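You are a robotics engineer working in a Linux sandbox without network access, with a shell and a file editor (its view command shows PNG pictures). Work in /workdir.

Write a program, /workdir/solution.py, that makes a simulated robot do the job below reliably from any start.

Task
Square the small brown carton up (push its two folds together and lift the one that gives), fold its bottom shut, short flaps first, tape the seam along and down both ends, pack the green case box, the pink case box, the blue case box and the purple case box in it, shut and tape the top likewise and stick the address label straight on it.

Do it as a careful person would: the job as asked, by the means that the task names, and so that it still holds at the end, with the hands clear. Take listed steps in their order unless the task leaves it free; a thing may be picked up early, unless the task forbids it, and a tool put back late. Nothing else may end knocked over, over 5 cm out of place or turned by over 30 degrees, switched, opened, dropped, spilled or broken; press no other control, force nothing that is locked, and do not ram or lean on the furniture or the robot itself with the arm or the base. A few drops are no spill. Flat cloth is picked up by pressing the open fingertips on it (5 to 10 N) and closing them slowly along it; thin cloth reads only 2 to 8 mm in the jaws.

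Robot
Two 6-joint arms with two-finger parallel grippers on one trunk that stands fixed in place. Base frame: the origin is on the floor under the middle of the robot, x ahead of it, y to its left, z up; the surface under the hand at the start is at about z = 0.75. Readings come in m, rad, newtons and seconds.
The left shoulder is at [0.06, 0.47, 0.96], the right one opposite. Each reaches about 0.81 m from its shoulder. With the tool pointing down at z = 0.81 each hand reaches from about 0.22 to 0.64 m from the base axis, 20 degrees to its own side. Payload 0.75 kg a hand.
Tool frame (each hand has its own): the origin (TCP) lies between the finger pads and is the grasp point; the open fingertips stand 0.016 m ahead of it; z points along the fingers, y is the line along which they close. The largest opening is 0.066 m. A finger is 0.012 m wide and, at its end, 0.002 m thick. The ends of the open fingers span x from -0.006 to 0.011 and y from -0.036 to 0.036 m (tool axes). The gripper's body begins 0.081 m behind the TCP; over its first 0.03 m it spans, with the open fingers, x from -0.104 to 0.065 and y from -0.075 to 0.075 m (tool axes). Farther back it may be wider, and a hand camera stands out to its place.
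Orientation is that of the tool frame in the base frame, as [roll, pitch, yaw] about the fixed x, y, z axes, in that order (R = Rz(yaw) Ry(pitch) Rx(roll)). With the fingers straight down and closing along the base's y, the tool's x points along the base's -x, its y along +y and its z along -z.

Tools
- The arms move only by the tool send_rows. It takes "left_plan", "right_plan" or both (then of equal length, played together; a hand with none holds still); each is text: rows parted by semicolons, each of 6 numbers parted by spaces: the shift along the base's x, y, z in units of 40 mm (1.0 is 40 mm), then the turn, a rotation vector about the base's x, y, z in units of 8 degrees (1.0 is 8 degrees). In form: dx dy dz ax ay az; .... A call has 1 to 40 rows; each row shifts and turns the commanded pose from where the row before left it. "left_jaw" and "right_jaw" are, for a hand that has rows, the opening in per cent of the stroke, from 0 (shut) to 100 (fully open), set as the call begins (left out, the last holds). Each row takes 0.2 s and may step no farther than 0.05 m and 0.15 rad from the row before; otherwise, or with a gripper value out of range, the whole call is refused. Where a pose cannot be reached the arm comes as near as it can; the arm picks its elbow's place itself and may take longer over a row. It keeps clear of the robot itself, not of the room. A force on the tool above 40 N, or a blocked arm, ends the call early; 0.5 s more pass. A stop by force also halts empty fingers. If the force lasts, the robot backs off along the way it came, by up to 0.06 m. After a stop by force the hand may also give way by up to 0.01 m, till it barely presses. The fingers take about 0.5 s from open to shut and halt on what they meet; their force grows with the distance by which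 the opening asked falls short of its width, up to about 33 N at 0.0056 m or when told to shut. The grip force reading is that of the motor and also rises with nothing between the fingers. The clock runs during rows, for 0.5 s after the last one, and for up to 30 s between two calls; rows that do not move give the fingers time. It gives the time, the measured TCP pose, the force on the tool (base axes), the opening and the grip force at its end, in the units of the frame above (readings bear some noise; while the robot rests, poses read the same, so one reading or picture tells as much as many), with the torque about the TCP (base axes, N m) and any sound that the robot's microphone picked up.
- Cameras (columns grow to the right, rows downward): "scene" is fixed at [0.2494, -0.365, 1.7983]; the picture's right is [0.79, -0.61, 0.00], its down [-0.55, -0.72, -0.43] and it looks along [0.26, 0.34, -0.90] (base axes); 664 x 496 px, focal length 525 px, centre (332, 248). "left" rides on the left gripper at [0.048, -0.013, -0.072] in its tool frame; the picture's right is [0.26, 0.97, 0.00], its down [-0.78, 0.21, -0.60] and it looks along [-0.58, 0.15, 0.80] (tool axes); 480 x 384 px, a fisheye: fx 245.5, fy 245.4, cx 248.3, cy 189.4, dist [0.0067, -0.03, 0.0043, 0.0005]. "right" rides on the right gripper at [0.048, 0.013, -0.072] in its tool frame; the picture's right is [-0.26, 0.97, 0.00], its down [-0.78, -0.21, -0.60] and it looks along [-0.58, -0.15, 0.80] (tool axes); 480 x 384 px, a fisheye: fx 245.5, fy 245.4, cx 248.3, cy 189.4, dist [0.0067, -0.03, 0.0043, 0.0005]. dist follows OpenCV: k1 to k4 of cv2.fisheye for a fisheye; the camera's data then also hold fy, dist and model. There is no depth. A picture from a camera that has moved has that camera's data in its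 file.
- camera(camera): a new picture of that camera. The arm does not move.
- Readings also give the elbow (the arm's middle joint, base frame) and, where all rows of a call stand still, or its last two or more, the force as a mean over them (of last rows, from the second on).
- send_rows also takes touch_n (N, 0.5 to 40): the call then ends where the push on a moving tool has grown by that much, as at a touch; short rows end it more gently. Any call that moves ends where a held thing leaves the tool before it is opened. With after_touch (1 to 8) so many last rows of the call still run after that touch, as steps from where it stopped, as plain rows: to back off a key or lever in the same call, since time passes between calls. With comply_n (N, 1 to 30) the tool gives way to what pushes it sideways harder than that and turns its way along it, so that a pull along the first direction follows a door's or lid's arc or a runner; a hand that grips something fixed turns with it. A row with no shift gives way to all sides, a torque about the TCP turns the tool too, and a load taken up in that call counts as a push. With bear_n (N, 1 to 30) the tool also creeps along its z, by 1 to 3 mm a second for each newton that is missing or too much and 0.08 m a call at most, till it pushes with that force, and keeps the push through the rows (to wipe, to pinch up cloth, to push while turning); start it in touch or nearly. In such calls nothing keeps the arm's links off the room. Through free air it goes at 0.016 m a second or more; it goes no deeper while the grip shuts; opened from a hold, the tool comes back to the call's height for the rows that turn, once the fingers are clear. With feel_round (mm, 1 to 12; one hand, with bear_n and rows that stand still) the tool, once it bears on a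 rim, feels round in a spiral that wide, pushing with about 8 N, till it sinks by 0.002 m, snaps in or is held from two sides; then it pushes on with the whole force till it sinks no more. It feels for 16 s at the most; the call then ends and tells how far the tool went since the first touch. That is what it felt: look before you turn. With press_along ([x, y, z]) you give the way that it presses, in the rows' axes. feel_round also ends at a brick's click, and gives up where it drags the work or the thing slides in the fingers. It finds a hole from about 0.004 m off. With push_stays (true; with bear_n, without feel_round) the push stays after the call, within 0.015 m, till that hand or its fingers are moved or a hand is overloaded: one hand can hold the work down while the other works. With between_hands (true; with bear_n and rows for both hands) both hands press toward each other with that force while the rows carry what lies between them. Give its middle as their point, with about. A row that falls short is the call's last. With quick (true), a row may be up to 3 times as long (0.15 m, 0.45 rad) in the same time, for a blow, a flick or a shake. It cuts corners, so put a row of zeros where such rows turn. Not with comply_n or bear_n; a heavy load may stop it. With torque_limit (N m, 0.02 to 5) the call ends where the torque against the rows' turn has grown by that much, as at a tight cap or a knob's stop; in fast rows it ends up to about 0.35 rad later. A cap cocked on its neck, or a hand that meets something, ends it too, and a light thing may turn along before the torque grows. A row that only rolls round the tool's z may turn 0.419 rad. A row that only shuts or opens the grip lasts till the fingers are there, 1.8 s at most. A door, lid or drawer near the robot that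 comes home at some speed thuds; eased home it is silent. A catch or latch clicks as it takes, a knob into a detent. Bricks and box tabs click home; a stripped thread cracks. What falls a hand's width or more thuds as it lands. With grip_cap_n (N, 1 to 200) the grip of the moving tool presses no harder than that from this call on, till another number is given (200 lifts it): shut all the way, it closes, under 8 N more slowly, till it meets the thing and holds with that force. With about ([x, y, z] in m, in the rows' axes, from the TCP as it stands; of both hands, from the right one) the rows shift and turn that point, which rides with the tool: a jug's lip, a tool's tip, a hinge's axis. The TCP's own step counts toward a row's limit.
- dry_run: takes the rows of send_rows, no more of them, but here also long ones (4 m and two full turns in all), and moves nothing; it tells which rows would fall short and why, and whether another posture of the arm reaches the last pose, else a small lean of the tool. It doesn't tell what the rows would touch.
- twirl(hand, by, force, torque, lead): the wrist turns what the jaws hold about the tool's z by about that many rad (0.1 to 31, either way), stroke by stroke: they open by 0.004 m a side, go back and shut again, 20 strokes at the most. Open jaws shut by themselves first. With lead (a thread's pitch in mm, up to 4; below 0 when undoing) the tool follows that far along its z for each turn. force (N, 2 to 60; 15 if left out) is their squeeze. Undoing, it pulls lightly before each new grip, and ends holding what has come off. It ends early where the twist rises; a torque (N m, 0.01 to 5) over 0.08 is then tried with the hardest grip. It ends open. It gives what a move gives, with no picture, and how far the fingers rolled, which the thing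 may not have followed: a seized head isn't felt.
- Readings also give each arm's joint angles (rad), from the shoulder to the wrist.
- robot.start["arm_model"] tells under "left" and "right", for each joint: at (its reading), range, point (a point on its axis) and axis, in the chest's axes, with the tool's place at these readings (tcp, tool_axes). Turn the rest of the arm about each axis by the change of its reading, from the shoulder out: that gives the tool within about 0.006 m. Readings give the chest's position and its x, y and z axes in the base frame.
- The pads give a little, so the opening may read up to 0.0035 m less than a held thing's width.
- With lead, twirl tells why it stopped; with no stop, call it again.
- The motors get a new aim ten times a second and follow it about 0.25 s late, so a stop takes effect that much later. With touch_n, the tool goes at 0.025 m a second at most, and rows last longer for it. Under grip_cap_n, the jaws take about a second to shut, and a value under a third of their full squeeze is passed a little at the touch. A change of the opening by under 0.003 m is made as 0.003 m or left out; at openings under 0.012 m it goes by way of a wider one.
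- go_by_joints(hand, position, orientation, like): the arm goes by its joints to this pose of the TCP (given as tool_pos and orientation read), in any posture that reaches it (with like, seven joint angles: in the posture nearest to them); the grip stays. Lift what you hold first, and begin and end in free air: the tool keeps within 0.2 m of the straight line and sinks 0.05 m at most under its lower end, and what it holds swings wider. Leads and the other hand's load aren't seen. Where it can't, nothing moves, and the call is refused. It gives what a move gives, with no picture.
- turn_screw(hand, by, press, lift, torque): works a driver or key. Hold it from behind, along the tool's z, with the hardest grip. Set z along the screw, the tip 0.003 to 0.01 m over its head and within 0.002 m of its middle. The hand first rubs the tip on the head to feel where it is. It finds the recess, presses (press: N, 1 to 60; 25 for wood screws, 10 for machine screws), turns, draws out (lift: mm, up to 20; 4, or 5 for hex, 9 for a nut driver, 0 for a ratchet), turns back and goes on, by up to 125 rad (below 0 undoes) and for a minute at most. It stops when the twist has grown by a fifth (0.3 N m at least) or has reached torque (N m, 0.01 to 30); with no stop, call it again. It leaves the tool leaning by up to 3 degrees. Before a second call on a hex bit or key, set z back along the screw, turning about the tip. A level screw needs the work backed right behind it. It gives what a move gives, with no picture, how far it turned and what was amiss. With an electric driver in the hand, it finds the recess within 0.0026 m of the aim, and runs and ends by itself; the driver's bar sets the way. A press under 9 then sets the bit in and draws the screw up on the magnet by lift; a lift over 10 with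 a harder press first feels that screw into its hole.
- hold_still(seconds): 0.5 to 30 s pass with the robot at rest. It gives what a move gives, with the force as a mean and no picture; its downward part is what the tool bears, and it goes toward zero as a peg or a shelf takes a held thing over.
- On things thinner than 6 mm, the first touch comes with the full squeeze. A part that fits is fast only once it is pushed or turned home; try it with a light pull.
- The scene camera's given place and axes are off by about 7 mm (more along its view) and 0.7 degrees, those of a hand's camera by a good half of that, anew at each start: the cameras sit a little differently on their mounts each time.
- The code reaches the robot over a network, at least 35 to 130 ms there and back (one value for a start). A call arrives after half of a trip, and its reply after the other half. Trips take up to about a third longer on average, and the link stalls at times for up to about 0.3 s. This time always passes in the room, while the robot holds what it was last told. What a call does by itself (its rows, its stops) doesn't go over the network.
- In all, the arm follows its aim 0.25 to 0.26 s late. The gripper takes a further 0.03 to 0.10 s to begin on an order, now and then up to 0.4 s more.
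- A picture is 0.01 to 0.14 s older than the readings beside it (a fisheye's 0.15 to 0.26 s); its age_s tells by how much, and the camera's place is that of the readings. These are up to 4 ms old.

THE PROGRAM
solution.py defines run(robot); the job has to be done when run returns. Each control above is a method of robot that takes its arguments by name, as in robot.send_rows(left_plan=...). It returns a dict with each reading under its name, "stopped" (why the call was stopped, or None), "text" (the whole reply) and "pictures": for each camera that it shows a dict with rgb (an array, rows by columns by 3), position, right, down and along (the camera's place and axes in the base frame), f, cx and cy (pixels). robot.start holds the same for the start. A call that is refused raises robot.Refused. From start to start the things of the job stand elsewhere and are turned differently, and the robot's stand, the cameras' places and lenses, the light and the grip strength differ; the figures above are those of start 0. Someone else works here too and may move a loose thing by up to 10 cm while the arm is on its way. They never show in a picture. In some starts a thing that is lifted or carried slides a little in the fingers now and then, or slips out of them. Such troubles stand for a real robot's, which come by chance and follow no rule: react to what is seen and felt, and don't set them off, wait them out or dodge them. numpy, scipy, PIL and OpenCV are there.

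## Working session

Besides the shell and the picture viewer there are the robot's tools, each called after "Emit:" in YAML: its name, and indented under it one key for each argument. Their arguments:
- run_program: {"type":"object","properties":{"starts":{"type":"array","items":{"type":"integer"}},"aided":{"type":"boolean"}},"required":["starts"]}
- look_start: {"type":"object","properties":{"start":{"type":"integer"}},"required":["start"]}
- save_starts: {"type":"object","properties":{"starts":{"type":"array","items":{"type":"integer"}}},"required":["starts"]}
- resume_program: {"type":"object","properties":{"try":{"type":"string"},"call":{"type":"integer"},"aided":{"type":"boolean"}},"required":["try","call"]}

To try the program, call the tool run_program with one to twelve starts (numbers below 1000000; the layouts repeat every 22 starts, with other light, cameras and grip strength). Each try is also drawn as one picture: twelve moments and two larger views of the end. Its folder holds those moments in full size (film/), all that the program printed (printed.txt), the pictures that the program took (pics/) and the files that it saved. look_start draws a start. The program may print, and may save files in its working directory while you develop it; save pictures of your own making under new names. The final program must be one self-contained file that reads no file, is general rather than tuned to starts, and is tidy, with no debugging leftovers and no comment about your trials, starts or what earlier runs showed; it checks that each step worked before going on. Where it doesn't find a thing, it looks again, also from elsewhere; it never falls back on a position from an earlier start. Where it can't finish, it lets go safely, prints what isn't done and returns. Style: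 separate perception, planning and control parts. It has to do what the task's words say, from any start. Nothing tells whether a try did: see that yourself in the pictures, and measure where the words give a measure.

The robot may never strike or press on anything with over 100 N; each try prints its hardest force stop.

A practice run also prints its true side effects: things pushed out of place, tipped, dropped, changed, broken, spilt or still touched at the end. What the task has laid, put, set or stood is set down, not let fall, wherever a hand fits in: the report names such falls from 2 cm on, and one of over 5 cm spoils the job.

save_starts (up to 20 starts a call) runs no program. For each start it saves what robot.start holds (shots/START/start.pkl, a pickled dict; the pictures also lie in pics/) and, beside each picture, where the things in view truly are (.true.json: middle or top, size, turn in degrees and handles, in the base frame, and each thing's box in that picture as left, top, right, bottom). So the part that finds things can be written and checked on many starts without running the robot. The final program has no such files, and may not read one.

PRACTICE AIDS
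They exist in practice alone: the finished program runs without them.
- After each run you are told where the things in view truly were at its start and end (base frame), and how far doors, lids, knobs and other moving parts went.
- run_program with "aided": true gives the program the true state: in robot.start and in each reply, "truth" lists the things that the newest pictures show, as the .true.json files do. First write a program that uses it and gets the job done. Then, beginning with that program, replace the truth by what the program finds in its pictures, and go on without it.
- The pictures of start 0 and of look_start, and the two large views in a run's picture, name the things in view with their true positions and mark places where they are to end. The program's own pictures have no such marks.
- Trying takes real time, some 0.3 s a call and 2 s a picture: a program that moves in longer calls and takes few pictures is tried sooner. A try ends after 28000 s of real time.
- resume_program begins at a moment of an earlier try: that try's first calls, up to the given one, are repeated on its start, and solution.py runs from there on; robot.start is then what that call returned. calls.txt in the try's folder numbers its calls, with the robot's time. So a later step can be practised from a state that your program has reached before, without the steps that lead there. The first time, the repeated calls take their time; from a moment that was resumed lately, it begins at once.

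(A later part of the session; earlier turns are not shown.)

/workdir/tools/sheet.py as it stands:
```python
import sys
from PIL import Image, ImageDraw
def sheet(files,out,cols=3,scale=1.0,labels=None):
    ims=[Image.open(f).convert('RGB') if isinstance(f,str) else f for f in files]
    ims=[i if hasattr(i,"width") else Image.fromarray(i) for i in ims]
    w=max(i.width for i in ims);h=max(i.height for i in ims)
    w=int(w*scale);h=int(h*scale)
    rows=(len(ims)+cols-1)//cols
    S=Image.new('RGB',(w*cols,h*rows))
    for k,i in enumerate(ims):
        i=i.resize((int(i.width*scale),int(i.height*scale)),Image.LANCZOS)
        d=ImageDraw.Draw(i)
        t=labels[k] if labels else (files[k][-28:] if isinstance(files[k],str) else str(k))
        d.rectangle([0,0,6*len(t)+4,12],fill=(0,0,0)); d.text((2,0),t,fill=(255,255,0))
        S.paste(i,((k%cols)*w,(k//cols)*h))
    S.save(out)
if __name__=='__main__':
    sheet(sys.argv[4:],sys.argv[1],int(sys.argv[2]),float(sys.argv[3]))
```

```bash
cd /workdir; cat final/b_vision.py; sed -n 60,135p final/f_looking.py
```

```text
# ======================================================================================
# Perception: pictures, and edge models fitted to them
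# ======================================================================================

# Hues as (log red/green, log blue/green) under white light.
HUES = {'card': (0.20, -0.275), 'tape': (0.40, -0.80), 'red': (0.95, -0.06), 'green': (-0.65, -0.39),
        'pink': (0.37, 0.21), 'blue': (-0.36, 0.64), 'purple': (0.40, 0.73)}


def ramp(x, low, high):
    return np.clip((x - low) / (high - low), 0, 1)


class View:
    """A picture with its lens and the camera's pose; `fix` (a turn and a shift) corrects that pose."""

    def __init__(self, picture, pose, white=None):
        self.rgb = np.asarray(picture['rgb'])
        self.given, self.fix = pose, np.zeros(6)
        self.focal = np.array([picture['f'], picture.get('fy', picture['f'])])
        self.middle = np.array([picture['cx'], picture['cy']]) - 0.5
        self.lens = np.array(picture['dist'], float) if picture.get('model') == 'fisheye' else None
        self.colour = cv2.GaussianBlur(self.rgb.astype(np.float32), (0, 0), 0.7) + 4
        self.white, bright = self._white(white)
        self.hue = np.log(self.colour[..., ::2] / self.colour[..., 1:2]) - self.white
        self.light = self.colour.mean(2) / bright
        self.maps = {}

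    def _white(self, white):
        """The hue of white (found among the lightest pixels unless it is given), and its brightness."""
        c = self.colour[::4, ::4].reshape(-1, 3)
        c = c[c.max(1) < 257]
        hue, dimmest = np.log(c[:, ::2] / c[:, 1:2]), c.min(1)
        if white is None:
            white = np.median(hue[dimmest >= np.percentile(dimmest, 94)], 0)
        grey = (np.linalg.norm(hue - white, axis=1) < 0.1) & (dimmest > 0.5 * np.percentile(dimmest, 97))
        return white, np.percentile(c[grey].mean(1), 75) if grey.sum() > 50 else 190.0

    def like(self, stuff):
        """For each pixel, from 0 to 1, how much it looks like that stuff."""
        if stuff not in self.maps:
            grey = 1 - ramp(np.linalg.norm(self.hue, axis=2), 0.16, 0.28)
            if stuff == 'dark':
                m = np.maximum(grey * (1 - ramp(self.light, 0.38, 0.50)), 1 - ramp(self.light, 0.10, 0.16))
            elif stuff == 'slate':
                m = grey * (1 - ramp(self.light, 0.55, 0.72))
            elif stuff == 'white':
                m = grey * ramp(self.light, 0.60, 0.85)
            else:
                size = norm(HUES[stuff])
                a, b = unit(HUES[stuff])
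                along = self.hue[..., 0] * a + self.hue[..., 1] * b
                across = np.abs(self.hue[..., 0] * b - self.hue[..., 1] * a) / np.maximum(along, 0.1)
                least = 0.62 if stuff == 'tape' else 0.45
                m = (ramp(along / size, least, least + 0.25) * (1 - ramp(across, 0.26, 0.42))
                     * ramp(self.light, 0.10, 0.18))
            self.maps[stuff] = m.astype(np.float32)
        return self.maps[stuff]

    def discount(self, mask):
        """Takes those pixels as telling nothing about card."""
        self.maps.update(card=self.like('card') * (1 - mask) + mask / 2, dark=np.maximum(self.like('dark'), mask))

    def pose(self, fix=None):
        fix = self.fix if fix is None else fix
        return self.given[0] + fix[3:], turn(fix[:3]) @ self.given[1]

    def _bend(self, angle):
        k, a2 = self.lens, angle * angle
        return 1 + a2 * (k[0] + a2 * (k[1] + a2 * (k[2] + a2 * k[3])))

    def project(self, points, fix=None):
        place, axes = self.pose(fix)
        P = (np.asarray(points, float) - place) @ axes
        if self.lens is None:
            return P[..., :2] / np.maximum(P[..., 2:], 1e-6) * self.focal + self.middle
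        r = np.maximum(np.hypot(P[..., 0], P[..., 1]), 1e-9)
        angle = np.minimum(np.arctan2(r, P[..., 2]), 1.7)
        return P[..., :2] * (angle * self._bend(angle) / r)[..., None] * self.focal + self.middle

    def rays(self, pixels, fix=None):
        m = (np.asarray(pixels, float) - self.middle) / self.focal
        r = np.maximum(np.hypot(m[..., 0], m[..., 1]), 1e-9)
        angle = np.arctan(r) if self.lens is None else r
        if self.lens is not None:
            for _ in range(8):
                angle = np.minimum(r / self._bend(angle), 1.7)
        d = np.concatenate([m * (np.sin(angle) / r)[..., None], np.cos(angle)[..., None]], -1)
        return d @ self.pose(fix)[1].T

    def on_level(self, pixels, height):
        place, d = self.pose()[0], self.rays(pixels)
        return place + d * ((height - place[2]) / np.minimum(d[..., 2], -1e-3))[..., None]

    def shows(self, pixels, margin=4):
        rows, columns = self.light.shape
        inside = ((pixels > margin) & (pixels < [columns - 1 - margin, rows - 1 - margin])).all(-1)
        if self.lens is None:
            return inside
        return inside & (np.linalg.norm(pixels - self.middle, axis=-1) < 0.98 * self.focal[0])

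    @staticmethod
    def read(image, pixels):
        """The image's values at the pixels, between them where need be."""
        flat = np.asarray(pixels, np.float32).reshape(-1, 2)
        grid = np.resize(flat, (len(flat) // 1024 + 1, 1024, 2))
        values = cv2.remap(image, grid, None, cv2.INTER_LINEAR).reshape((-1,) + image.shape[2:])
        return values[:len(flat)].reshape(np.shape(pixels)[:-1] + image.shape[2:])


class Shape:
    """Flat panels, each a corner and two sides at right angles, with its stuff and thickness."""

    def __init__(self, panels, stuff, thick):
        self.panels, self.stuff, self.thick = np.asarray(panels, float), list(stuff), np.asarray(thick, float)
        normals = np.cross(self.panels[:, 1], self.panels[:, 2])
        self.normals = normals / np.linalg.norm(normals, axis=1, keepdims=True)

    @classmethod
    def joined(cls, shapes):
        return cls(np.concatenate([s.panels for s in shapes]), sum((s.stuff for s in shapes), []),
                   np.concatenate([s.thick for s in shapes]))

    @classmethod
    def block(cls, middle, size, stuff='', axes=np.eye(3)):
        sides = axes.T * np.array(size)[:, None]
        corner = np.array(middle) - sides.sum(0) / 2
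        return cls([(corner + sides[k] * end, sides[k - 1], sides[k - 2]) for k in range(3) for end in (0, 1)],
                   [stuff] * 6, [0] * 6)

    @classmethod
    def drum(cls, middle, radius, height, stuff, sides=14):
        """A cylinder about z, as a prism whose ends are each a fan of strips."""
        panels, half, radius = [], math.pi / sides * radius, radius * 0.993
        for k in range(sides):
            out, round_ = rz(360 * k / sides)[:, :2].T
            corner = np.array(middle) + out * radius - round_ * half - Z * height / 2
            panels.append((corner, 2 * half * round_, height * Z))
            if k < sides / 2:
                panels += [(corner + end * height * Z, 2 * half * round_, -2 * radius * out) for end in (0, 1)]
        return cls(panels, [stuff] * len(panels), [0] * len(panels))

    def placed(self, place, axes):
        panels = self.panels @ axes.T
        panels[:, 0] += place
        return Shape(panels, self.stuff, self.thick)

    def points(self, panel, where):
        p = self.panels[panel]
        return p[:, 0] + p[:, 1] * where[:, :1] + p[:, 2] * where[:, 1:]

    def cast(self, origin, rays):
        """For each ray the distance to the first panel that it meets, and which that is (-1: none)."""
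        corner = self.panels[:, 0] - origin
        slope = rays @ self.normals.T
        far = (corner * self.normals).sum(1) / np.where(np.abs(slope) < 1e-9, 1e-9, slope)
        hit = far > 0
        for side in (self.panels[:, 1], self.panels[:, 2]):
            share = (far * (rays @ side.T) - (corner * side).sum(1)) / (side * side).sum(1)
            hit &= (share >= 0) & (share <= 1)
        far = np.where(hit, far, np.inf)
        return far.min(1), np.where(hit.any(1), far.argmin(1), -1)

    def distance(self, points):
        """How far each point is from the nearest panel."""
        corner, square = self.panels[:, 0], 0.0
        for side in (self.panels[:, 1], self.panels[:, 2]):
            length = np.linalg.norm(side, axis=1)
            along = (points @ side.T - (corner * side).sum(1)) / length
            square = square + (along - np.clip(along, 0, length)) ** 2
        square = square + (points @ self.normals.T - (corner * self.normals).sum(1)) ** 2
        return (np.sqrt(square) - self.thick / 2).min(-1)

    def rims(self, spacing):
        """Points along the panels' edges: panel, place on it, and the edge's direction there."""
        lengths = np.linalg.norm(self.panels[:, 1:], axis=2).ravel()
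        counts = np.maximum(1, np.round(lengths / spacing)).astype(int)
        side = np.repeat(np.arange(len(counts)), counts)
        share = (np.arange(len(side)) - np.repeat(np.cumsum(counts) - counts, counts) + 0.5) / counts[side]
        side, share, end = np.tile(side, 2), np.tile(share, 2), np.repeat([0.0, 1.0], len(side))
        where = np.where(side[:, None] % 2, np.column_stack([end, share]), np.column_stack([share, end]))
        return side // 2, where, self.panels[side // 2, 1 + side % 2] / lengths[side, None]


class Edges:
    """The edges of a shape that a view should show, with the stuff on either side of them."""

    def __init__(self, view, shape, fix, spacing=0.008):
        place = view.pose(fix)[0]
        panel, where, along = shape.rims(spacing)
        points = shape.points(panel, where)
        far = np.linalg.norm(points - place, axis=1)
        keep = np.flatnonzero(view.shows(view.project(points, fix)))
        keep = keep[shape.cast(place, (points[keep] - place) / far[keep, None])[0] > far[keep] - 0.002]
        keep = keep[np.unique(np.round(points[keep] * 2000), axis=0, return_index=True)[1]]
        panel, where, points = panel[keep], where[keep], points[keep]
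        pixels = view.project(points, fix)
        tangent = view.project(points + 0.001 * along[keep], fix) - pixels
        across = tangent[:, ::-1] * [1, -1] / np.maximum(np.linalg.norm(tangent, axis=1, keepdims=True), 1e-9)
        rays = [view.rays(pixels + s * across, fix) for s in (-0.7, 0.7)]
        (far_a, a), (far_b, b) = [shape.cast(place, r) for r in rays]
        stuff = np.array(shape.stuff + [''])
        bent = np.abs((shape.normals[a] * shape.normals[b]).sum(1)) < 0.85
        apart = np.abs(np.minimum(far_a, 9) - np.minimum(far_b, 9)) > 0.015
        differ = stuff[a] != stuff[b]
        broad = [stuff[shape.cast(place, view.rays(pixels + s * across, fix))[1]] == stuff[side]
                 for s, side in ((-3, a), (3, b))]
        keep = (differ | ((a != b) & (bent | apart))) & broad[0] & broad[1]
        outward = (rays[1] - rays[0]) * ((b < 0) * 1.0 - (a < 0))[:, None]
        lift = np.sign((outward * shape.normals[panel]).sum(1)) * shape.thick[panel] / 2
        self.view, self.panel, self.where, self.across = view, panel[keep], where[keep], across[keep]
        self.lift, self.sides, self.outline = lift[keep], (stuff[a][keep], stuff[b][keep]), differ[keep]

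    def points(self, shape, first=0, chosen=slice(None)):
        """The edge points on that shape, whose panels are counted from `first` on."""
        panel = self.panel[chosen] - first
        return shape.points(panel, self.where[chosen]) + shape.normals[panel] * self.lift[chosen, None]

    def search(self, pixels, reach):
        """Across each edge: how far off the picture's edge is, how clear it is, and whether an arm hides it."""
        view, steps = self.view, np.arange(-reach - 3, reach + 4)
        spots = pixels[:, None] + steps[None, :, None] * self.across[:, None]
        colour = np.log(view.read(view.colour, spots) + 10)
        change = np.linalg.norm(colour[:, 4:-2] - colour[:, 2:-4], axis=2)
        before, after = slice(1, -5), slice(5, -1)
        agrees = np.zeros(change.shape)
        for stuff in (set(self.sides[0]) | set(self.sides[1])) - {''}:
            like = view.read(view.like(stuff), spots)
            a, b = (self.sides[0] == stuff)[:, None], (self.sides[1] == stuff)[:, None]
            step = (like[:, before] - like[:, after]) * (a * 1.0 - b)
            agrees = np.maximum(agrees, np.where(a & b, like[:, before] * like[:, after], step))
        dark = view.read(view.like('dark'), spots)
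        a, b = [~np.isin(side, ('dark', 'slate'))[:, None] for side in self.sides]
        hidden = np.maximum(dark[:, before] * a, dark[:, after] * b)
        score = agrees * (1 - hidden) * change / (change + 0.15) * np.exp(-0.4 * (steps[3:-3] / reach) ** 2)
        row, best = np.arange(len(score)), score.argmax(1)
        for _ in range(3):
            best = np.clip(best, 1, score.shape[1] - 2)
            left, peak, right = [change[row, best + k] for k in (-1, 0, 1)]
            off = best - reach + np.clip(0.5 * (right - left) / np.maximum(2 * peak - left - right, 1e-6), -0.6, 0.6)
            best = best + np.argmax([left, peak, right], 0) - 1
        return off, ramp(score.max(1), 0.12, 0.35), hidden[:, reach] > 0.5


class Fit:
    """The numbers of some models and a view's fix, fitted to the edges in that view.

    `models` maps names to (build, numbers, indices of the free numbers). The unknowns are the fix and then each
    model's free numbers; `mean` and `covariance` tell what is known of them before, and `state` starts there."""

    def __init__(self, view, models, mean, covariance, reaches, start=None):
        self.view, self.models, self.mean, self.prior = view, models, mean, np.linalg.inv(covariance)
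        self.state, self.nudge = (mean if start is None else start).copy(), 0.02 * np.sqrt(np.diag(covariance))
        ends = 6 + np.cumsum([len(free) for _, _, free in models.values()])
        self.slots = {name: np.arange(end - len(models[name][2]), end) for name, end in zip(models, ends)}
        self.covariance, self.agreed, self.shown = covariance, dict.fromkeys(models, 0), dict.fromkeys(models, 0)
        self.merit = 0
        for reach in reaches:
            self._improve(reach)

    def numbers(self, name, state=None):
        _, numbers, free = self.models[name]
        numbers = np.array(numbers, float)
        numbers[free] = (self.state if state is None else state)[self.slots[name]]
        return numbers

    def match(self, name):
        """The share of the thing's outline, as far as no arm hides it, that lies on an edge in the picture."""
        return self.agreed[name] / max(1, self.shown[name])

    def _improve(self, reach):
        view, fix = self.view, self.state[:6]
        shapes = {name: build(self.numbers(name)) for name, (build, _, _) in self.models.items()}
        whole = Shape.joined(list(shapes.values()))
        edges = Edges(view, whole, fix)
        if not len(edges.panel):
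            return
        points = edges.points(whole)
        pixels = view.project(points, fix)
        off, clear, hidden = edges.search(pixels, reach)
        slope, nudges, own, first = np.zeros((len(off), len(self.state))), np.diag(self.nudge), {}, 0
        for j in range(6):
            slope[:, j] = ((view.project(points, fix + nudges[j, :6]) - pixels) * edges.across).sum(1)
        for name, shape in shapes.items():
            mine = own[name] = (edges.panel >= first) & (edges.panel < first + len(shape.panels))
            for j in self.slots[name] if mine.any() else ():
                moved = edges.points(self.models[name][0](self.numbers(name, self.state + nudges[j])), first, mine)
                slope[mine, j] = ((view.project(moved, fix) - pixels[mine]) * edges.across[mine]).sum(1)
            first += len(shape.panels)
        slope /= self.nudge
        step, left = np.zeros(len(self.state)), off
        for width in np.array([0.6, 0.4, 0.28, 0.2, 0.2]) * max(reach, 4):
            weight = clear * np.where(edges.outline, 1, 0.35) / (1 + (left / width) ** 2) ** 2 / max(1.5, width) ** 2
            self.covariance = np.linalg.inv(slope.T @ (slope * weight[:, None]) + self.prior)
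            step = self.covariance @ (slope.T @ (weight * off) + self.prior @ (self.mean - self.state))
            left = off - slope @ step
        self.state += step
        good = (np.abs(left) < 1.6) & (clear > 0.3)
        for name, mine in own.items():
            self.agreed[name] = int((good & mine & edges.outline).sum())
            self.shown[name] = int(((good | ~hidden) & mine & edges.outline).sum())
        self.merit = good.sum() - (~good & ~hidden) @ np.where(edges.outline, 5, 3)


def patches(view, stuff, height, radius, count, core=None):
    """The places on a level over the work table where that stuff makes a patch, maybe round a core of another."""
    cell = 0.005
    grid = np.stack(np.broadcast_arrays(*np.ix_(np.arange(0.1, 0.9, cell), np.arange(-0.9, 0.7, cell)), height), -1)
    pixels = view.project(grid)
    usable = view.shows(pixels) & (grid[..., 0] > 0.25)

    def spread(what, share):
        return cv2.GaussianBlur(view.read(view.like(what), pixels) * usable, (0, 0), share * radius / cell)

    score = spread(stuff, 0.55) - spread(stuff, 1.3)
    score *= (spread(core, 0.2) if core else 1) * (np.abs(grid[..., 0] - 0.53) < 0.25)
    found = []
    while len(found) < count and score.max() > 0.02:
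        found.append(grid.reshape(-1, 3)[score.argmax()])
        score[np.linalg.norm(grid - found[-1], axis=2) < radius] = 0
    return found


def table_rim(view):
    """The pixels of the wooden rim along the table's front, which has the card's hue."""
    xs, ys, tried = np.arange(0.15, 0.40, 0.002), np.arange(-0.7, 0.5, 0.01), []
    for slope in np.arange(-0.04, 0.041, 0.005):
        pixels = view.project(np.stack(np.broadcast_arrays(xs[:, None] + slope * ys, ys, TABLE), -1))
        usable = view.shows(pixels) * (1 - view.read(view.like('dark'), pixels))
        share = (view.read(view.like('card'), pixels) * usable).sum(1) / np.maximum(usable.sum(1), 25)
        rise = share[4:] - share[:-4]
        outer = rise[:-25].argmax()
        inner = outer + 5 + rise[outer + 5:outer + 25].argmin()
        tried.append((rise[outer] - rise[inner], slope, xs[outer + 2], xs[inner + 2]))
    _, slope, outer, inner = max(tried)
    x, y, _ = view.on_level(np.indices(view.light.shape)[::-1].transpose(1, 2, 0), TABLE).transpose(2, 0, 1)
    return cv2.dilate(((x - slope * y > outer) & (x - slope * y < inner)).astype(np.float32), np.ones((3, 3)))


def slide_to_fit(view, shape, middle, shift, swing):
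    """The level shift and the turn about `middle` that lay the shape's outline best on the picture."""
    edges, stuff = Edges(view, shape, view.fix, 0.014), shape.stuff[0]
    before, after = edges.sides
    way = ((before == stuff) & (after == '')) * 1.0 - ((after == stuff) & (before == ''))
    if np.count_nonzero(way) < 6:
        return np.zeros(3)
    points = edges.points(shape)[way != 0]
    distance = norm(middle - view.pose()[0])
    step = min(0.008, max(0.03 * distance, shift / 12))
    blur = 0.6 * step * view.focal[0] / distance
    image = cv2.GaussianBlur(view.like(stuff), (0, 0), blur)
    pixels, far = view.project(points), np.linalg.norm(points - view.pose()[0], axis=1, keepdims=True)
    out = (view.rays(pixels + 1.2 * blur * (edges.across * way[:, None])[way != 0]) - view.rays(pixels)) * far
    line = np.arange(-round(shift / step), round(shift / step) + 1) * step
    shifts = np.array([(a, b, 0) for a in line for b in line if math.hypot(a, b) <= shift + step / 2])
    turns = round(math.radians(swing) * np.linalg.norm((points - middle)[:, :2], axis=1).max() / step / 1.4)
    best, result = -1.0, np.zeros(3)
    for angle in np.arange(-turns, turns + 1) * swing / max(turns, 1):
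        turned = [middle + (points - middle + s * out) @ rz(angle).T for s in (-1, 1)]
        inner, outer = [view.read(image, view.project(outline + shifts[:, None])) for outline in turned]
        score = (inner - outer).mean(1) - 0.15 * np.linalg.norm(shifts, axis=1)
        if score.max() > best:
            best, result = score.max(), np.array([*shifts[score.argmax()][:2], angle])
    return result


                for spot in ROUND[hand]:
                    self.look_from(hand, *spot)
                self.park(hand)
            self.look('scene')
            missing = [name for name in BUILD if name not in self.world]
            if not missing and max(self.world.unsure(hand) for hand in HANDS) < 1.0:
                break
        if missing:
            raise Trouble('not found: ' + ', '.join(missing))
        self.surveyed = True

    def sees(self, name, doubt, *cameras):
        """Doubts a thing's numbers anew and tells whether any of the cameras finds it there."""
        self.world.expect(name, self.world[name], doubt)
        return any([self.look(camera, name).get(name) for camera in cameras])

    def locate(self, name, doubt=LYING_DOUBT):
        """Makes sure where a thing is: from above, then with free hands out of the way, then with their cameras."""
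        if self.sees(name, doubt, 'scene'):
            return
        self.park(*HANDS)
        if self.sees(name, 2.5 * np.array(doubt), 'scene'):
            return
        self.search(name)

    def search(self, name):
        """Looks all over the table for a thing: from above, and then with the free hands' cameras."""
        if name != 'carton':
            self.world.forget(name)
            if self.look('scene').get(name):
                return
        for hand in [hand for hand in HANDS if self.body.arms[hand].load is None]:
            spots = [OVER_THE_SIDE] * (hand == 'left' and name in COLOURS) + ROUND[hand]
            seen = any(self.look_from(hand, *spot, sought=name).get(name) for spot in spots)
            self.park(hand)
            if seen and self.look('scene').get(name) is not False:
                return
        raise Trouble(f'not found: {name}')

    def _from_sides(self):
        """Has each free hand look at the carton from its own side. Gives the views."""
        views = []
        for hand in [hand for hand in HANDS if self.body.arms[hand].load is None]:
            x, y, height = Carton(self.world['carton']).middle
            if self.look_from(hand, x, y, 0.34, 118 * SIDE[hand], 38, 0, height + 0.03):
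                views.append(self.view)
        return views

    def examine(self, doubt):
        """Finds the carton from above, and then looks at it from the sides. Gives the views."""
        self.locate('carton', np.maximum(doubt, carton_doubt(place=0.025, yaw=6)))
        return [self.view] + self._from_sides()

    def verify(self, expected, doubt):
        """Takes the hands off the carton and makes sure from above that it is in the expected state, and where."""
        self.world.expect('carton', expected.numbers, doubt)
        self.park(*HANDS)
        best, fitted = self.world.recognise([self.body.view('scene')], expected.after_mishap(), 0.015)
        if np.abs(fitted[best].numbers - expected.numbers).max() > 25:
            raise Trouble('the carton has not come out as it should')
        self.locate('carton', doubt)

    def take_stock(self):
        """After trouble: finds out where the carton is and in what state."""
        self.park(*HANDS)
        world, doubt = self.world, carton_doubt(place=0.008, yaw=3)
        states = Carton(world['carton']).after_mishap()
        views = [self.body.view('scene')]
        best, fitted = world.recognise(views, states, 0.04)
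        world.expect('carton', fitted[best].numbers, doubt)
        states = [state.but(place=found.middle[:2], yaw=found.yaw) for state, found in zip(states, fitted)]
        best, fitted = world.recognise(views + self._from_sides(), states, 0.01)
        world.expect('carton', fitted[best].numbers, doubt)
        self.park(*HANDS)
        self.look('scene')
```

```bash
cd /workdir; cat final/i_folding.py; grep -n -B1 -A12 "slide_to_top_short #" runs/125_start89/log.txt | cut -c1-200; cat tools/ck.py; grep -n "recognise" -B2 -A8 tools/dev.py | head -50
```

```text
# ======================================================================================
# The steps: folding the flaps
# ======================================================================================

END_FLAP = {'left': LEFT, 'right': RIGHT}
FOLDED_DOUBT = carton_doubt(place=0.008, yaw=3, shear=2, upper=2)
SET_SHARE = 0.6
SETTING_TIME = 12


class Folding(Skill):
    """Creased card springs back, and the light carton slides from any push that nothing balances. So the flaps
    are bent in pairs or with the carton pressed down, and held until the creases have set."""

    def _inspect(self, expected, **more):
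        """Takes the hands off and measures how the carton has come out."""
        self.world.expect('carton', expected.numbers, FOLDED_DOUBT)
        self.scout.park(*HANDS)
        views = self.scout.examine(FOLDED_DOUBT + carton_doubt(**more))
        if self.world.recognise(views, self.carton.after_mishap(), 0.01)[0]:
            raise Trouble('the flaps have not come out as they should')

    def short_flaps(self, deepest):
        """Bends both short flaps far in at once, so that they come to rest nearly level."""
        body = self.body
        self.scout.examine(STANDING_DOUBT / 2)

        def push(hand, angle, gap=0.0, force=3.5):
            tip, normal = self.carton.on_flap(END_FLAP[hand], angle, 0.062, 0.0035 + gap)
            way = -level(self.carton.out[END_FLAP[hand]])
            axes = pointing(way, np.interp(angle, (0, 90, 140), (40, 48, 61)))
            return (*with_tip(tip, axes), -normal * force * (gap == 0))

        def both(*steps, speed=0.05, rest=0.0):
            body.move(speed, rest=rest, **{hand: [push(hand, *step) for step in steps] for hand in HANDS})

        first = self.carton.upper[[LEFT, RIGHT]].min()
        for hand in HANDS:
            body.approach(hand, lambda: [push(hand, first, 0.022), push(hand, deepest)], [(0,)], 0, without=['carton'])
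        self.confirm()
        both((first, 0.012))
        body.settle(*HANDS)
        if first < 30:
            both((first, 0, 0), (15,), (30,), (45,), (60,), (45, 0, 1), (28, 0, 0), (45,))
        both(*[(angle,) for angle in np.linspace(max(first, 60), deepest, 6)], rest=0.4)
        body.wait(SETTING_TIME)
        both((deepest - 15, 0, 2), (100, 0, 1), (80, 0, 0), (60, 0.02), (40, 0.04))
        self._inspect(self.carton.but(short=SET_SHARE * deepest, shear=0), short=6)
        if self.carton.upper[[LEFT, RIGHT]].min() < SET_SHARE * deepest - 14:
            raise Trouble('the short flaps did not stay down')

    def _fork(self, inset, height, roll, opening=WIDE, force=0.0):
        """The left hand astride the near flap's end: one fingertip is over the short flap, the other outside."""
        carton = self.carton
        tip = carton.at(HALF_LENGTH - inset, HALF_WIDTH - 0.042 - roll * 4e-5, LONG_RIM + height)
        return (*with_tip(tip, pointing(-carton.along, 30, -roll), opening / 2 + 0.001), -Z * force)

    def _thumb(self, height, force=0.0, inset=0.028):
        """The right fingertips over the short flap at their end."""
        carton = self.carton
        tip = carton.at(inset - HALF_LENGTH, -0.025, LONG_RIM + height)
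        return (*with_tip(tip, pointing(carton.along, 34)), -Z * force)

    def bend_near_flap(self):
        """Both hands press the short flaps down while the left one rolls the near flap in over them."""
        body, fork, thumb = self.body, self._fork, self._thumb
        rolls = (35, 48, 60, 75, 90, 102)
        body.approach('right', lambda: [thumb(0.05), thumb(-0.008)], [(0,)], 0, without=['carton'])
        passed = [fork(-0.02, 0.06, 15), *[fork(0.028, 0, roll) for roll in (25, *rolls)], fork(-0.045, 0.02, 75)]
        body.approach('left', lambda: passed, [(0,)], WIDE, without=['carton'])
        self.confirm()
        body.move(left=[fork(-0.01, 0.05, 15), fork(0.022, 0.035, 15)], right=[thumb(0.04), thumb(0.035)])
        body.settle(*HANDS)
        body.move(0.04, left=[fork(0.028, 0.006, 20), fork(0.028, -0.004, 25, force=15)],
                  right=[thumb(0.006), thumb(-0.007, 12)])
        body.move(0.05, 20, left=[fork(0.028, -0.004, roll, force=15) for roll in rolls])
        for opening in (0.057, 0.048, 0.040):
            body.move(jaws={'left': opening}, left=fork(0.028, -0.004, rolls[-1], opening, 15), grip=200, rest=0.4)
        body.wait(8)
        body.move(right=thumb(-0.007, 16), left=fork(0.028, -0.002, 98, 0.040, 2))
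        body.move(jaws={'left': WIDE}, left=fork(0.028, 0.005, 90), rest=0.4)
        body.move(left=[fork(0, 0.008, 82), fork(-0.045, 0.02, 75)])
        body.move(0.04, right=[thumb(-0.002), thumb(0.03, 0, 0.01), thumb(0.05, 0, -0.03)])
        self._inspect(self.carton.but(upper=[87, 39, 87, self.carton.upper[FAR]]), upper=[0, 6, 0, 0])
        if self.carton.upper[NEAR] < 26:
            raise Trouble('the near flap did not bend')

    def long_flaps(self):
        """The left hand shuts the near flap while the right one stops the carton by the far flap. Then the left
        hand presses the carton down while the right one shuts the far flap."""
        body, before, flaps = self.body, self.carton, {'left': NEAR, 'right': FAR}

        def way(hand, steps, yaw, pitch, roll):
            """Each step: the angles of the near and the far flap, the gap to them, and the pushes on them."""
            poses, carton = [], self.carton
            for near, far, gap, *forces in steps:
                angle, force = (near, forces[0]) if hand == 'left' else (far, forces[1])
                tip, normal = carton.on_flap(flaps[hand], max(angle, carton.upper[flaps[hand]]), 0.055, 0.002 + gap)
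                axes = pointing(rz(yaw) @ carton.along * -SIDE[hand], pitch, roll)
                balance = carton.near * forces[1] * cos(far) * (hand == 'left' and near == 90)
                poses.append((*with_tip(tip + carton.along * 0.006 * SIDE[hand], axes), -normal * force - balance))
            return poses

        def both(*steps):
            body.move(0.04, **{hand: way(hand, steps, *chosen[hand]) for hand in HANDS})

        options = {'left': [(0, yaw, pitch, roll) for yaw in (30, 45) for pitch in (42, 50) for roll in (70, -70)],
                   'right': [(0, 20, 42, 0), (0.3, 20, 46, 0), (1.5, 10, 50, 50), (2.5, 0, 50, 50)]}
        stages = ((0, 0, 0.03), (0, 0, 0), (90, 0, 0), (90, 25, 0), (90, 50, 0), (90, 90, 0), (50, 50, 0.02))
        passed = [(*stage, 0, 0) for stage in stages]
        shapes = [before.but(long=np.maximum(step[:2], before.upper[[NEAR, FAR]])).shape for step in passed]
        chosen = {}
        for hand in HANDS:
            make = functools.partial(way, hand, passed)
            fit = clear_options(hand, make, options[hand], shapes, 0, 0.006, 0.06)
            chosen[hand] = body.approach(hand, make, fit, 0, without=['carton'])
        self.confirm()
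        both((0, 0, 0.018, 0, 0))
        body.settle(*HANDS)
        both((0, 0, 0, 0, 0), *[(angle, 2, 0, angle / 20, 1.5) for angle in range(50, 91, 10)], (90, 2, 0, 14, 1.5))
        both(*[(90, angle, 0, 14, 5.5) for angle in range(10, 91, 10)], (90, 90, 0, 8, 8))
        body.wait(SETTING_TIME)
        both(*[(angle, angle, gap, force, force)
               for angle, gap, force in ((90, 0, 5), (78, 0, 3), (66, 0, 1.5), (54, 0.002, 0), (48, 0.025, 0))])
        self._inspect(self.carton.but(short=88, long=SET_SHARE * 90), long=3)
        if self.carton.upper[[NEAR, FAR]].min() < 44:
            raise Trouble('the long flaps did not stay down')

89-    est [ 413 -110  804] yaw -3.7 roll 0 sh 2.8 up [1 0 4 7]
90:== slide_to_top_short #697 t1370
91-   recognised 3 3 [ 0.41 -0.11  0.   -3.3   0.    1.36 77.27 -0.58 79.75  4.69]
92-   at #724 _inspect:2232 < short_flaps:2259 < <lambda>:2806
93-   #724  |L tip 329 53 994 e(-2 -1 0) F(-2 5 0) g66.0 |R tip 331 -266 994 e(1 0 -1) F(2 0 5) g66.0
94-    est [ 411 -106  804] yaw -3.0 roll 0 sh 1.2 up [76  0 79  5]
95-Trouble at "top short": the flaps have not come out as they should
96-== top_short #725 t1428
97-   recognised 3 1 [ 0.41 -0.11  0.   -4.07  0.    1.98 75.39  1.68 76.64  2.56]
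98-    est [ 410 -105  804] yaw -3.9 roll 0 sh 1.9 up [77  3 79  2]
99-== recover3 #744 t1470
100-    est [ 406 -106  804] yaw -3.8 roll 0 sh 2.0 up [86 36 88  2]
101-== top_fork #770 t1532
102-    est [ 408 -112  804] yaw -3.3 roll 0 sh 2.1 up [88 52 88 54]
"""helper: job=load('110_start64','peel') from a checkpoint, with the current code"""
exec(open('/workdir/tools/F.py').read())
class _U(pickle.Unpickler):
    def persistent_load(s,k): return None if k in ('robot','none') else globals()[k[6:]]
def load(run,tag):
    n,name,state=_U(open('/workdir/runs/%s/ck_%s.pkl'%(run,tag),'rb')).load(); job=Job.__new__(Job); job.__dict__.update(state); return job
148-def box_inside(view,carton,colour):
149-    r=_box_inside(view,carton,colour); print('   inside',colour,r); return r
150:_recognise=World.recognise
151-def _rec(self,views,states,spread):
152:    k,c=_recognise(self,views,states,spread)
153:    if k: print('   recognised',k,len(views),np.round(c[k].numbers[:10],2))
154-    return k,c
155:World.recognise=_rec
```

```bash
cd /workdir; cat tools/F.py; ls runs/125_start89 | head -70 | tr '\n' ' '; ls runs/125_start89/pics | sed -n '1,8p'; cat runs/125_start89/pics/$(ls runs/125_start89/pics | grep json | sed -n 5p) | head -c 600; sed -n 1,60p tools/dev.py | cut -c1-220
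```

```text
import sys,json,pickle,glob,os,time
sys.path.insert(0,'/workdir/tools')
for f in sorted(glob.glob('/workdir/final/[a-y]_*.py')): exec(compile(open(f).read(),f,'exec'))
from PIL import Image
from sheet import sheet
np.set_printoptions(precision=4,suppress=True,linewidth=170)
def loadpic(path):
    d=json.load(open(path[:-4]+'.json')); d['rgb']=np.asarray(Image.open(path).convert('RGB')); return d
def truth(s):
    T={}
    for k in (s%22,s%22+22,s):
      for c in ['scene','left','right']:
        f=f'/workdir/shots/{k}/pics/000_{c}.true.json'
        if os.path.exists(f):
          for t in json.load(open(f))['things']: T[t['name']]=t
    return T
def true_numbers(T):
    o={}; t=T['small brown carton inside']; c=np.array(t['top'])+rz(t['yaw']+90)@[0.045,-0.085,0]; o['carton']=np.array([c[0],c[1],0,t['yaw']+90,-90,-88]+[0]*8)
    for c in COLOURS:
        t=T.get(c+' case box')
        if t: o[c]=np.array([*t['centre'],t['yaw'],0,0,.054])
    t=T.get('address label')
    if t: o['feeder']=np.array([*(np.array(t['centre'])+rz(t['yaw']+90)@[.026,0,0])[:2],TABLE,t['yaw']+90,0,0])
    t=T.get('red tape gun')
    if t: o['gun']=np.array([*(np.array(t['centre'])+rz(t['yaw'])@[.1415,-.0505,0]),t['yaw'],0,0])
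    return o
def overlay(view,shape,fix=None,scale=2,img=None,sp=0.006):
    fix=view.fix if fix is None else fix
    if img is None: img=cv2.resize(view.rgb,None,fx=scale,fy=scale,interpolation=cv2.INTER_CUBIC)
    e=Edges(view,shape,fix,sp); uv=(view.project(e.points(shape),fix)+0.5)*scale-0.5
    for p,o in zip(uv,e.outline): cv2.circle(img,tuple(np.round(p*8).astype(int)),9,(255,0,0) if o else (0,255,255),-1,cv2.LINE_AA,3)
    return img
def whole(w): return Shape.joined([w.shape(n) for n in w.things])
def errs(w,N):
    return ' '.join('%s(%s)'%(n[:3],'-' if n not in w else '?' if n not in N else '%.0f %.0f %.1f'%(*(w[n]-N[n])[:2]*1e3,wrap(w[n][3]-N[n][3],180 if n in COLOURS else 360))) for n in BUILD)
def lookat(run,n):
    d=glob.glob('/workdir/runs/%s*'%run)[0]; W,given,fix,cam,rd=pickle.load(open('%s/look%03d.pkl'%(d,n),'rb')); w=World(); w.__dict__=W
    best=None
    for f in glob.glob(d+'/pics/*%s.json'%cam):
        k=int(os.path.basename(f)[:3]); 
        im=cv2.imread(f[:-5]+'.png'); e=np.abs(im[::4,::4].astype(int)-cv2.imread('%s/look%03d.jpg'%(d,n))[::4,::4]).mean()
        if best is None or e<best[0]: best=(e,f)
    return w,w.view(cam,loadpic(best[1][:-5]+'.png'),rd.get(cam)),rd
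calls.txt ck_blue.pkl ck_bottom_fork.pkl ck_bottom_inspect.pkl ck_bottom_long.pkl ck_bottom_short.pkl ck_bottom_tape.pkl ck_clear_blue.pkl ck_clear_green.pkl ck_clear_pink.pkl ck_clear_purple.pkl ck_clear_purple2.pkl ck_clear_purple3.pkl ck_flat.pkl ck_flip.pkl ck_flip2.pkl ck_green.pkl ck_gun.pkl ck_gun2.pkl ck_gun_back.pkl ck_gun_back2.pkl ck_label.pkl ck_label_inspect.pkl ck_peel.pkl ck_pink.pkl ck_purple.pkl ck_recover.pkl ck_recover2.pkl ck_recover3.pkl ck_slide_to_bottom_long.pkl ck_slide_to_bottom_tape.pkl ck_slide_to_flip.pkl ck_slide_to_green.pkl ck_slide_to_purple.pkl ck_slide_to_top_short.pkl ck_slide_to_top_tape.pkl ck_square.pkl ck_stand.pkl ck_survey.pkl ck_top_fork.pkl ck_top_inspect.pkl ck_top_long.pkl ck_top_short.pkl ck_top_tape.pkl film film.png log.txt look005.jpg look005.pkl look008.jpg look008.pkl look011.jpg look011.pkl look014.jpg look014.pkl look017.jpg look017.pkl look020.jpg look020.pkl look024.jpg look024.pkl look027.jpg look027.pkl look030.jpg look030.pkl look033.jpg look033.pkl look036.jpg look036.pkl look038.jpg 000_left.json
000_left.png
000_right.json
000_right.png
000_scene.json
000_scene.png
006_scene.json
006_scene.png
{"position": [0.3414, 0.2875, 1.1263], "right": [0.2899, 0.9531, -0.0873], "down": [0.7861, -0.1851, 0.5898], "along": [0.5459, -0.2396, -0.8029], "f": 245.5, "cx": 248.3, "cy": 189.4, "fy": 245.4, "dist": [0.0067, -0.03, 0.0043, 0.0005], "model": "fisheye", "age_s": 0.179}
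# ---------------- development hooks ----------------
import pickle as _pk, os as _os, glob as _gl, traceback as _tb, time as _tm, io as _io
np.set_printoptions(precision=3,suppress=True,linewidth=200)
_print=print
def print(*a,**k):
    t=' '.join(map(str,a))
    if DEV.get('mock'): return _print(t)
    open('log.txt','a').write(t+'\n')
    if DEV.get('loud') or t.startswith(('FAILED','Trouble','Not done','END')): _print(t[:260])
class _Proxy:
    def __init__(s,r,n): s.r=r; s.n=n; s.start=r.start; s.Refused=r.Refused; s.truth={}; s.fresh=[]; s.last=r.start; s.pics=0
    def __getattr__(s,k):
        f=getattr(s.r,k)
        def call(**a):
            s.n+=1; r=f(**a)
            if 'time_s' in r: s.last=r
            if r.get('truth') is not None and k=='camera':
                t=r['truth']; s.fresh=t['things'] if isinstance(t,dict) else t; s.truth.update({x['name']:x for x in s.fresh})
            if r.get('stopped'): print('  #%d STOP %s'%(s.n,str(r['stopped'])[:90]))
            if r.get('heard') and DEV.get('heard',1): print('  #%d heard %s'%(s.n,r['heard']))
            return r
        return call
class _P(_pk.Pickler):
    def persistent_id(s,o):
        if isinstance(o,_Proxy): return 'robot'
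        if isinstance(o,View): return 'none'
        if isinstance(o,type) and globals().get(o.__name__) is o: return 'class '+o.__name__
class _U(_pk.Unpickler):
    def persistent_load(s,k): return s.robot if k=='robot' else None if k=='none' else globals()[k[6:]]
def true_carton(fresh):
    T={t['name'][19:]:t for t in fresh if 'carton' in t['name']}; A=[];B=[]
    for n,t in T.items():
        if n.endswith('flap') and 'pivot' in t:
            s,e=n.split()[:2]; e=1 if e=='top' else -1
            A.append({'front':(0,-.085,.0505*e),'back':(0,.085,.0505*e),'left':(.12,0,.047*e),'right':(-.12,0,.047*e)}[s]); B.append(t['pivot'])
    th=[T[k]['now'] for k in ('left wall','right wall') if k in T]+[180-T[k]['now'] for k in ('back wall',) if k in T]
    fl=lambda e:' '.join('%.0f'%T[k]['now'] if k in T else '?' for k in ['%s %s flap'%(s,e) for s in ('left','front','right','back')])
    o='th %s bot %s top %s'%(th[:1],fl('bottom'),fl('top'))
    if len(A)>2 and th:
        A=np.array(A); A[:,0]-=A[:,1]*cos(th[0]); A[:,1]*=sin(th[0]); B=np.array(B); R=Rotation.align_vectors(B-B.mean(0),A-A.mean(0))[0].as_matrix(); c=B.mean(0)-R@A.mean(0)
        o='%s yaw %.1f t %s '%(np.round(c*1e3).astype(int),math.degrees(math.atan2(-R[0,0],R[1,0])),np.round(R[:,2],2))+o
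    elif '' in T: o='front %s yaw %s tilt %s '%(T['']['centre'],T['']['yaw']+90,T['']['tilt'])+(o if th else '')
    return o
def report(job,tag='',shoot=True,things=True):
    p=job.body.robot; w=job.world
    if DEV.get('mock'): return
    if shoot: p.camera(camera='scene')
    if 'carton' in w:
        c=Carton(w['carton']); print('   %s est %s yaw %.1f roll %.0f sh %.1f up %s'%(tag,np.round(c.middle*1e3).astype(int),c.yaw,c.roll,c.shear,np.round(c.upper).astype(int)))
    if p.fresh:
        print('   %s tru %s'%(tag,true_carton(p.fresh)))
        T={t['name']:t for t in p.fresh}; o=[]
        for n in COLOURS:
            t=T.get(n+' case box')
            if t and n in w: e=w[n][:3]-t['centre']; o.append('%s %.0f %.0f %.0f'%(n[:2],*e[:2]*1e3,wrap(w[n][3]-t['yaw'],180)))
        if things and o: print('   box err',' | '.join(o))
def where(job,tag=''):
    b=job.body; o='   #%d %s'%(b.robot.n,tag); I=lambda v:' '.join('%d'%round(x) for x in v)
    for h,a in b.arms.items():
```

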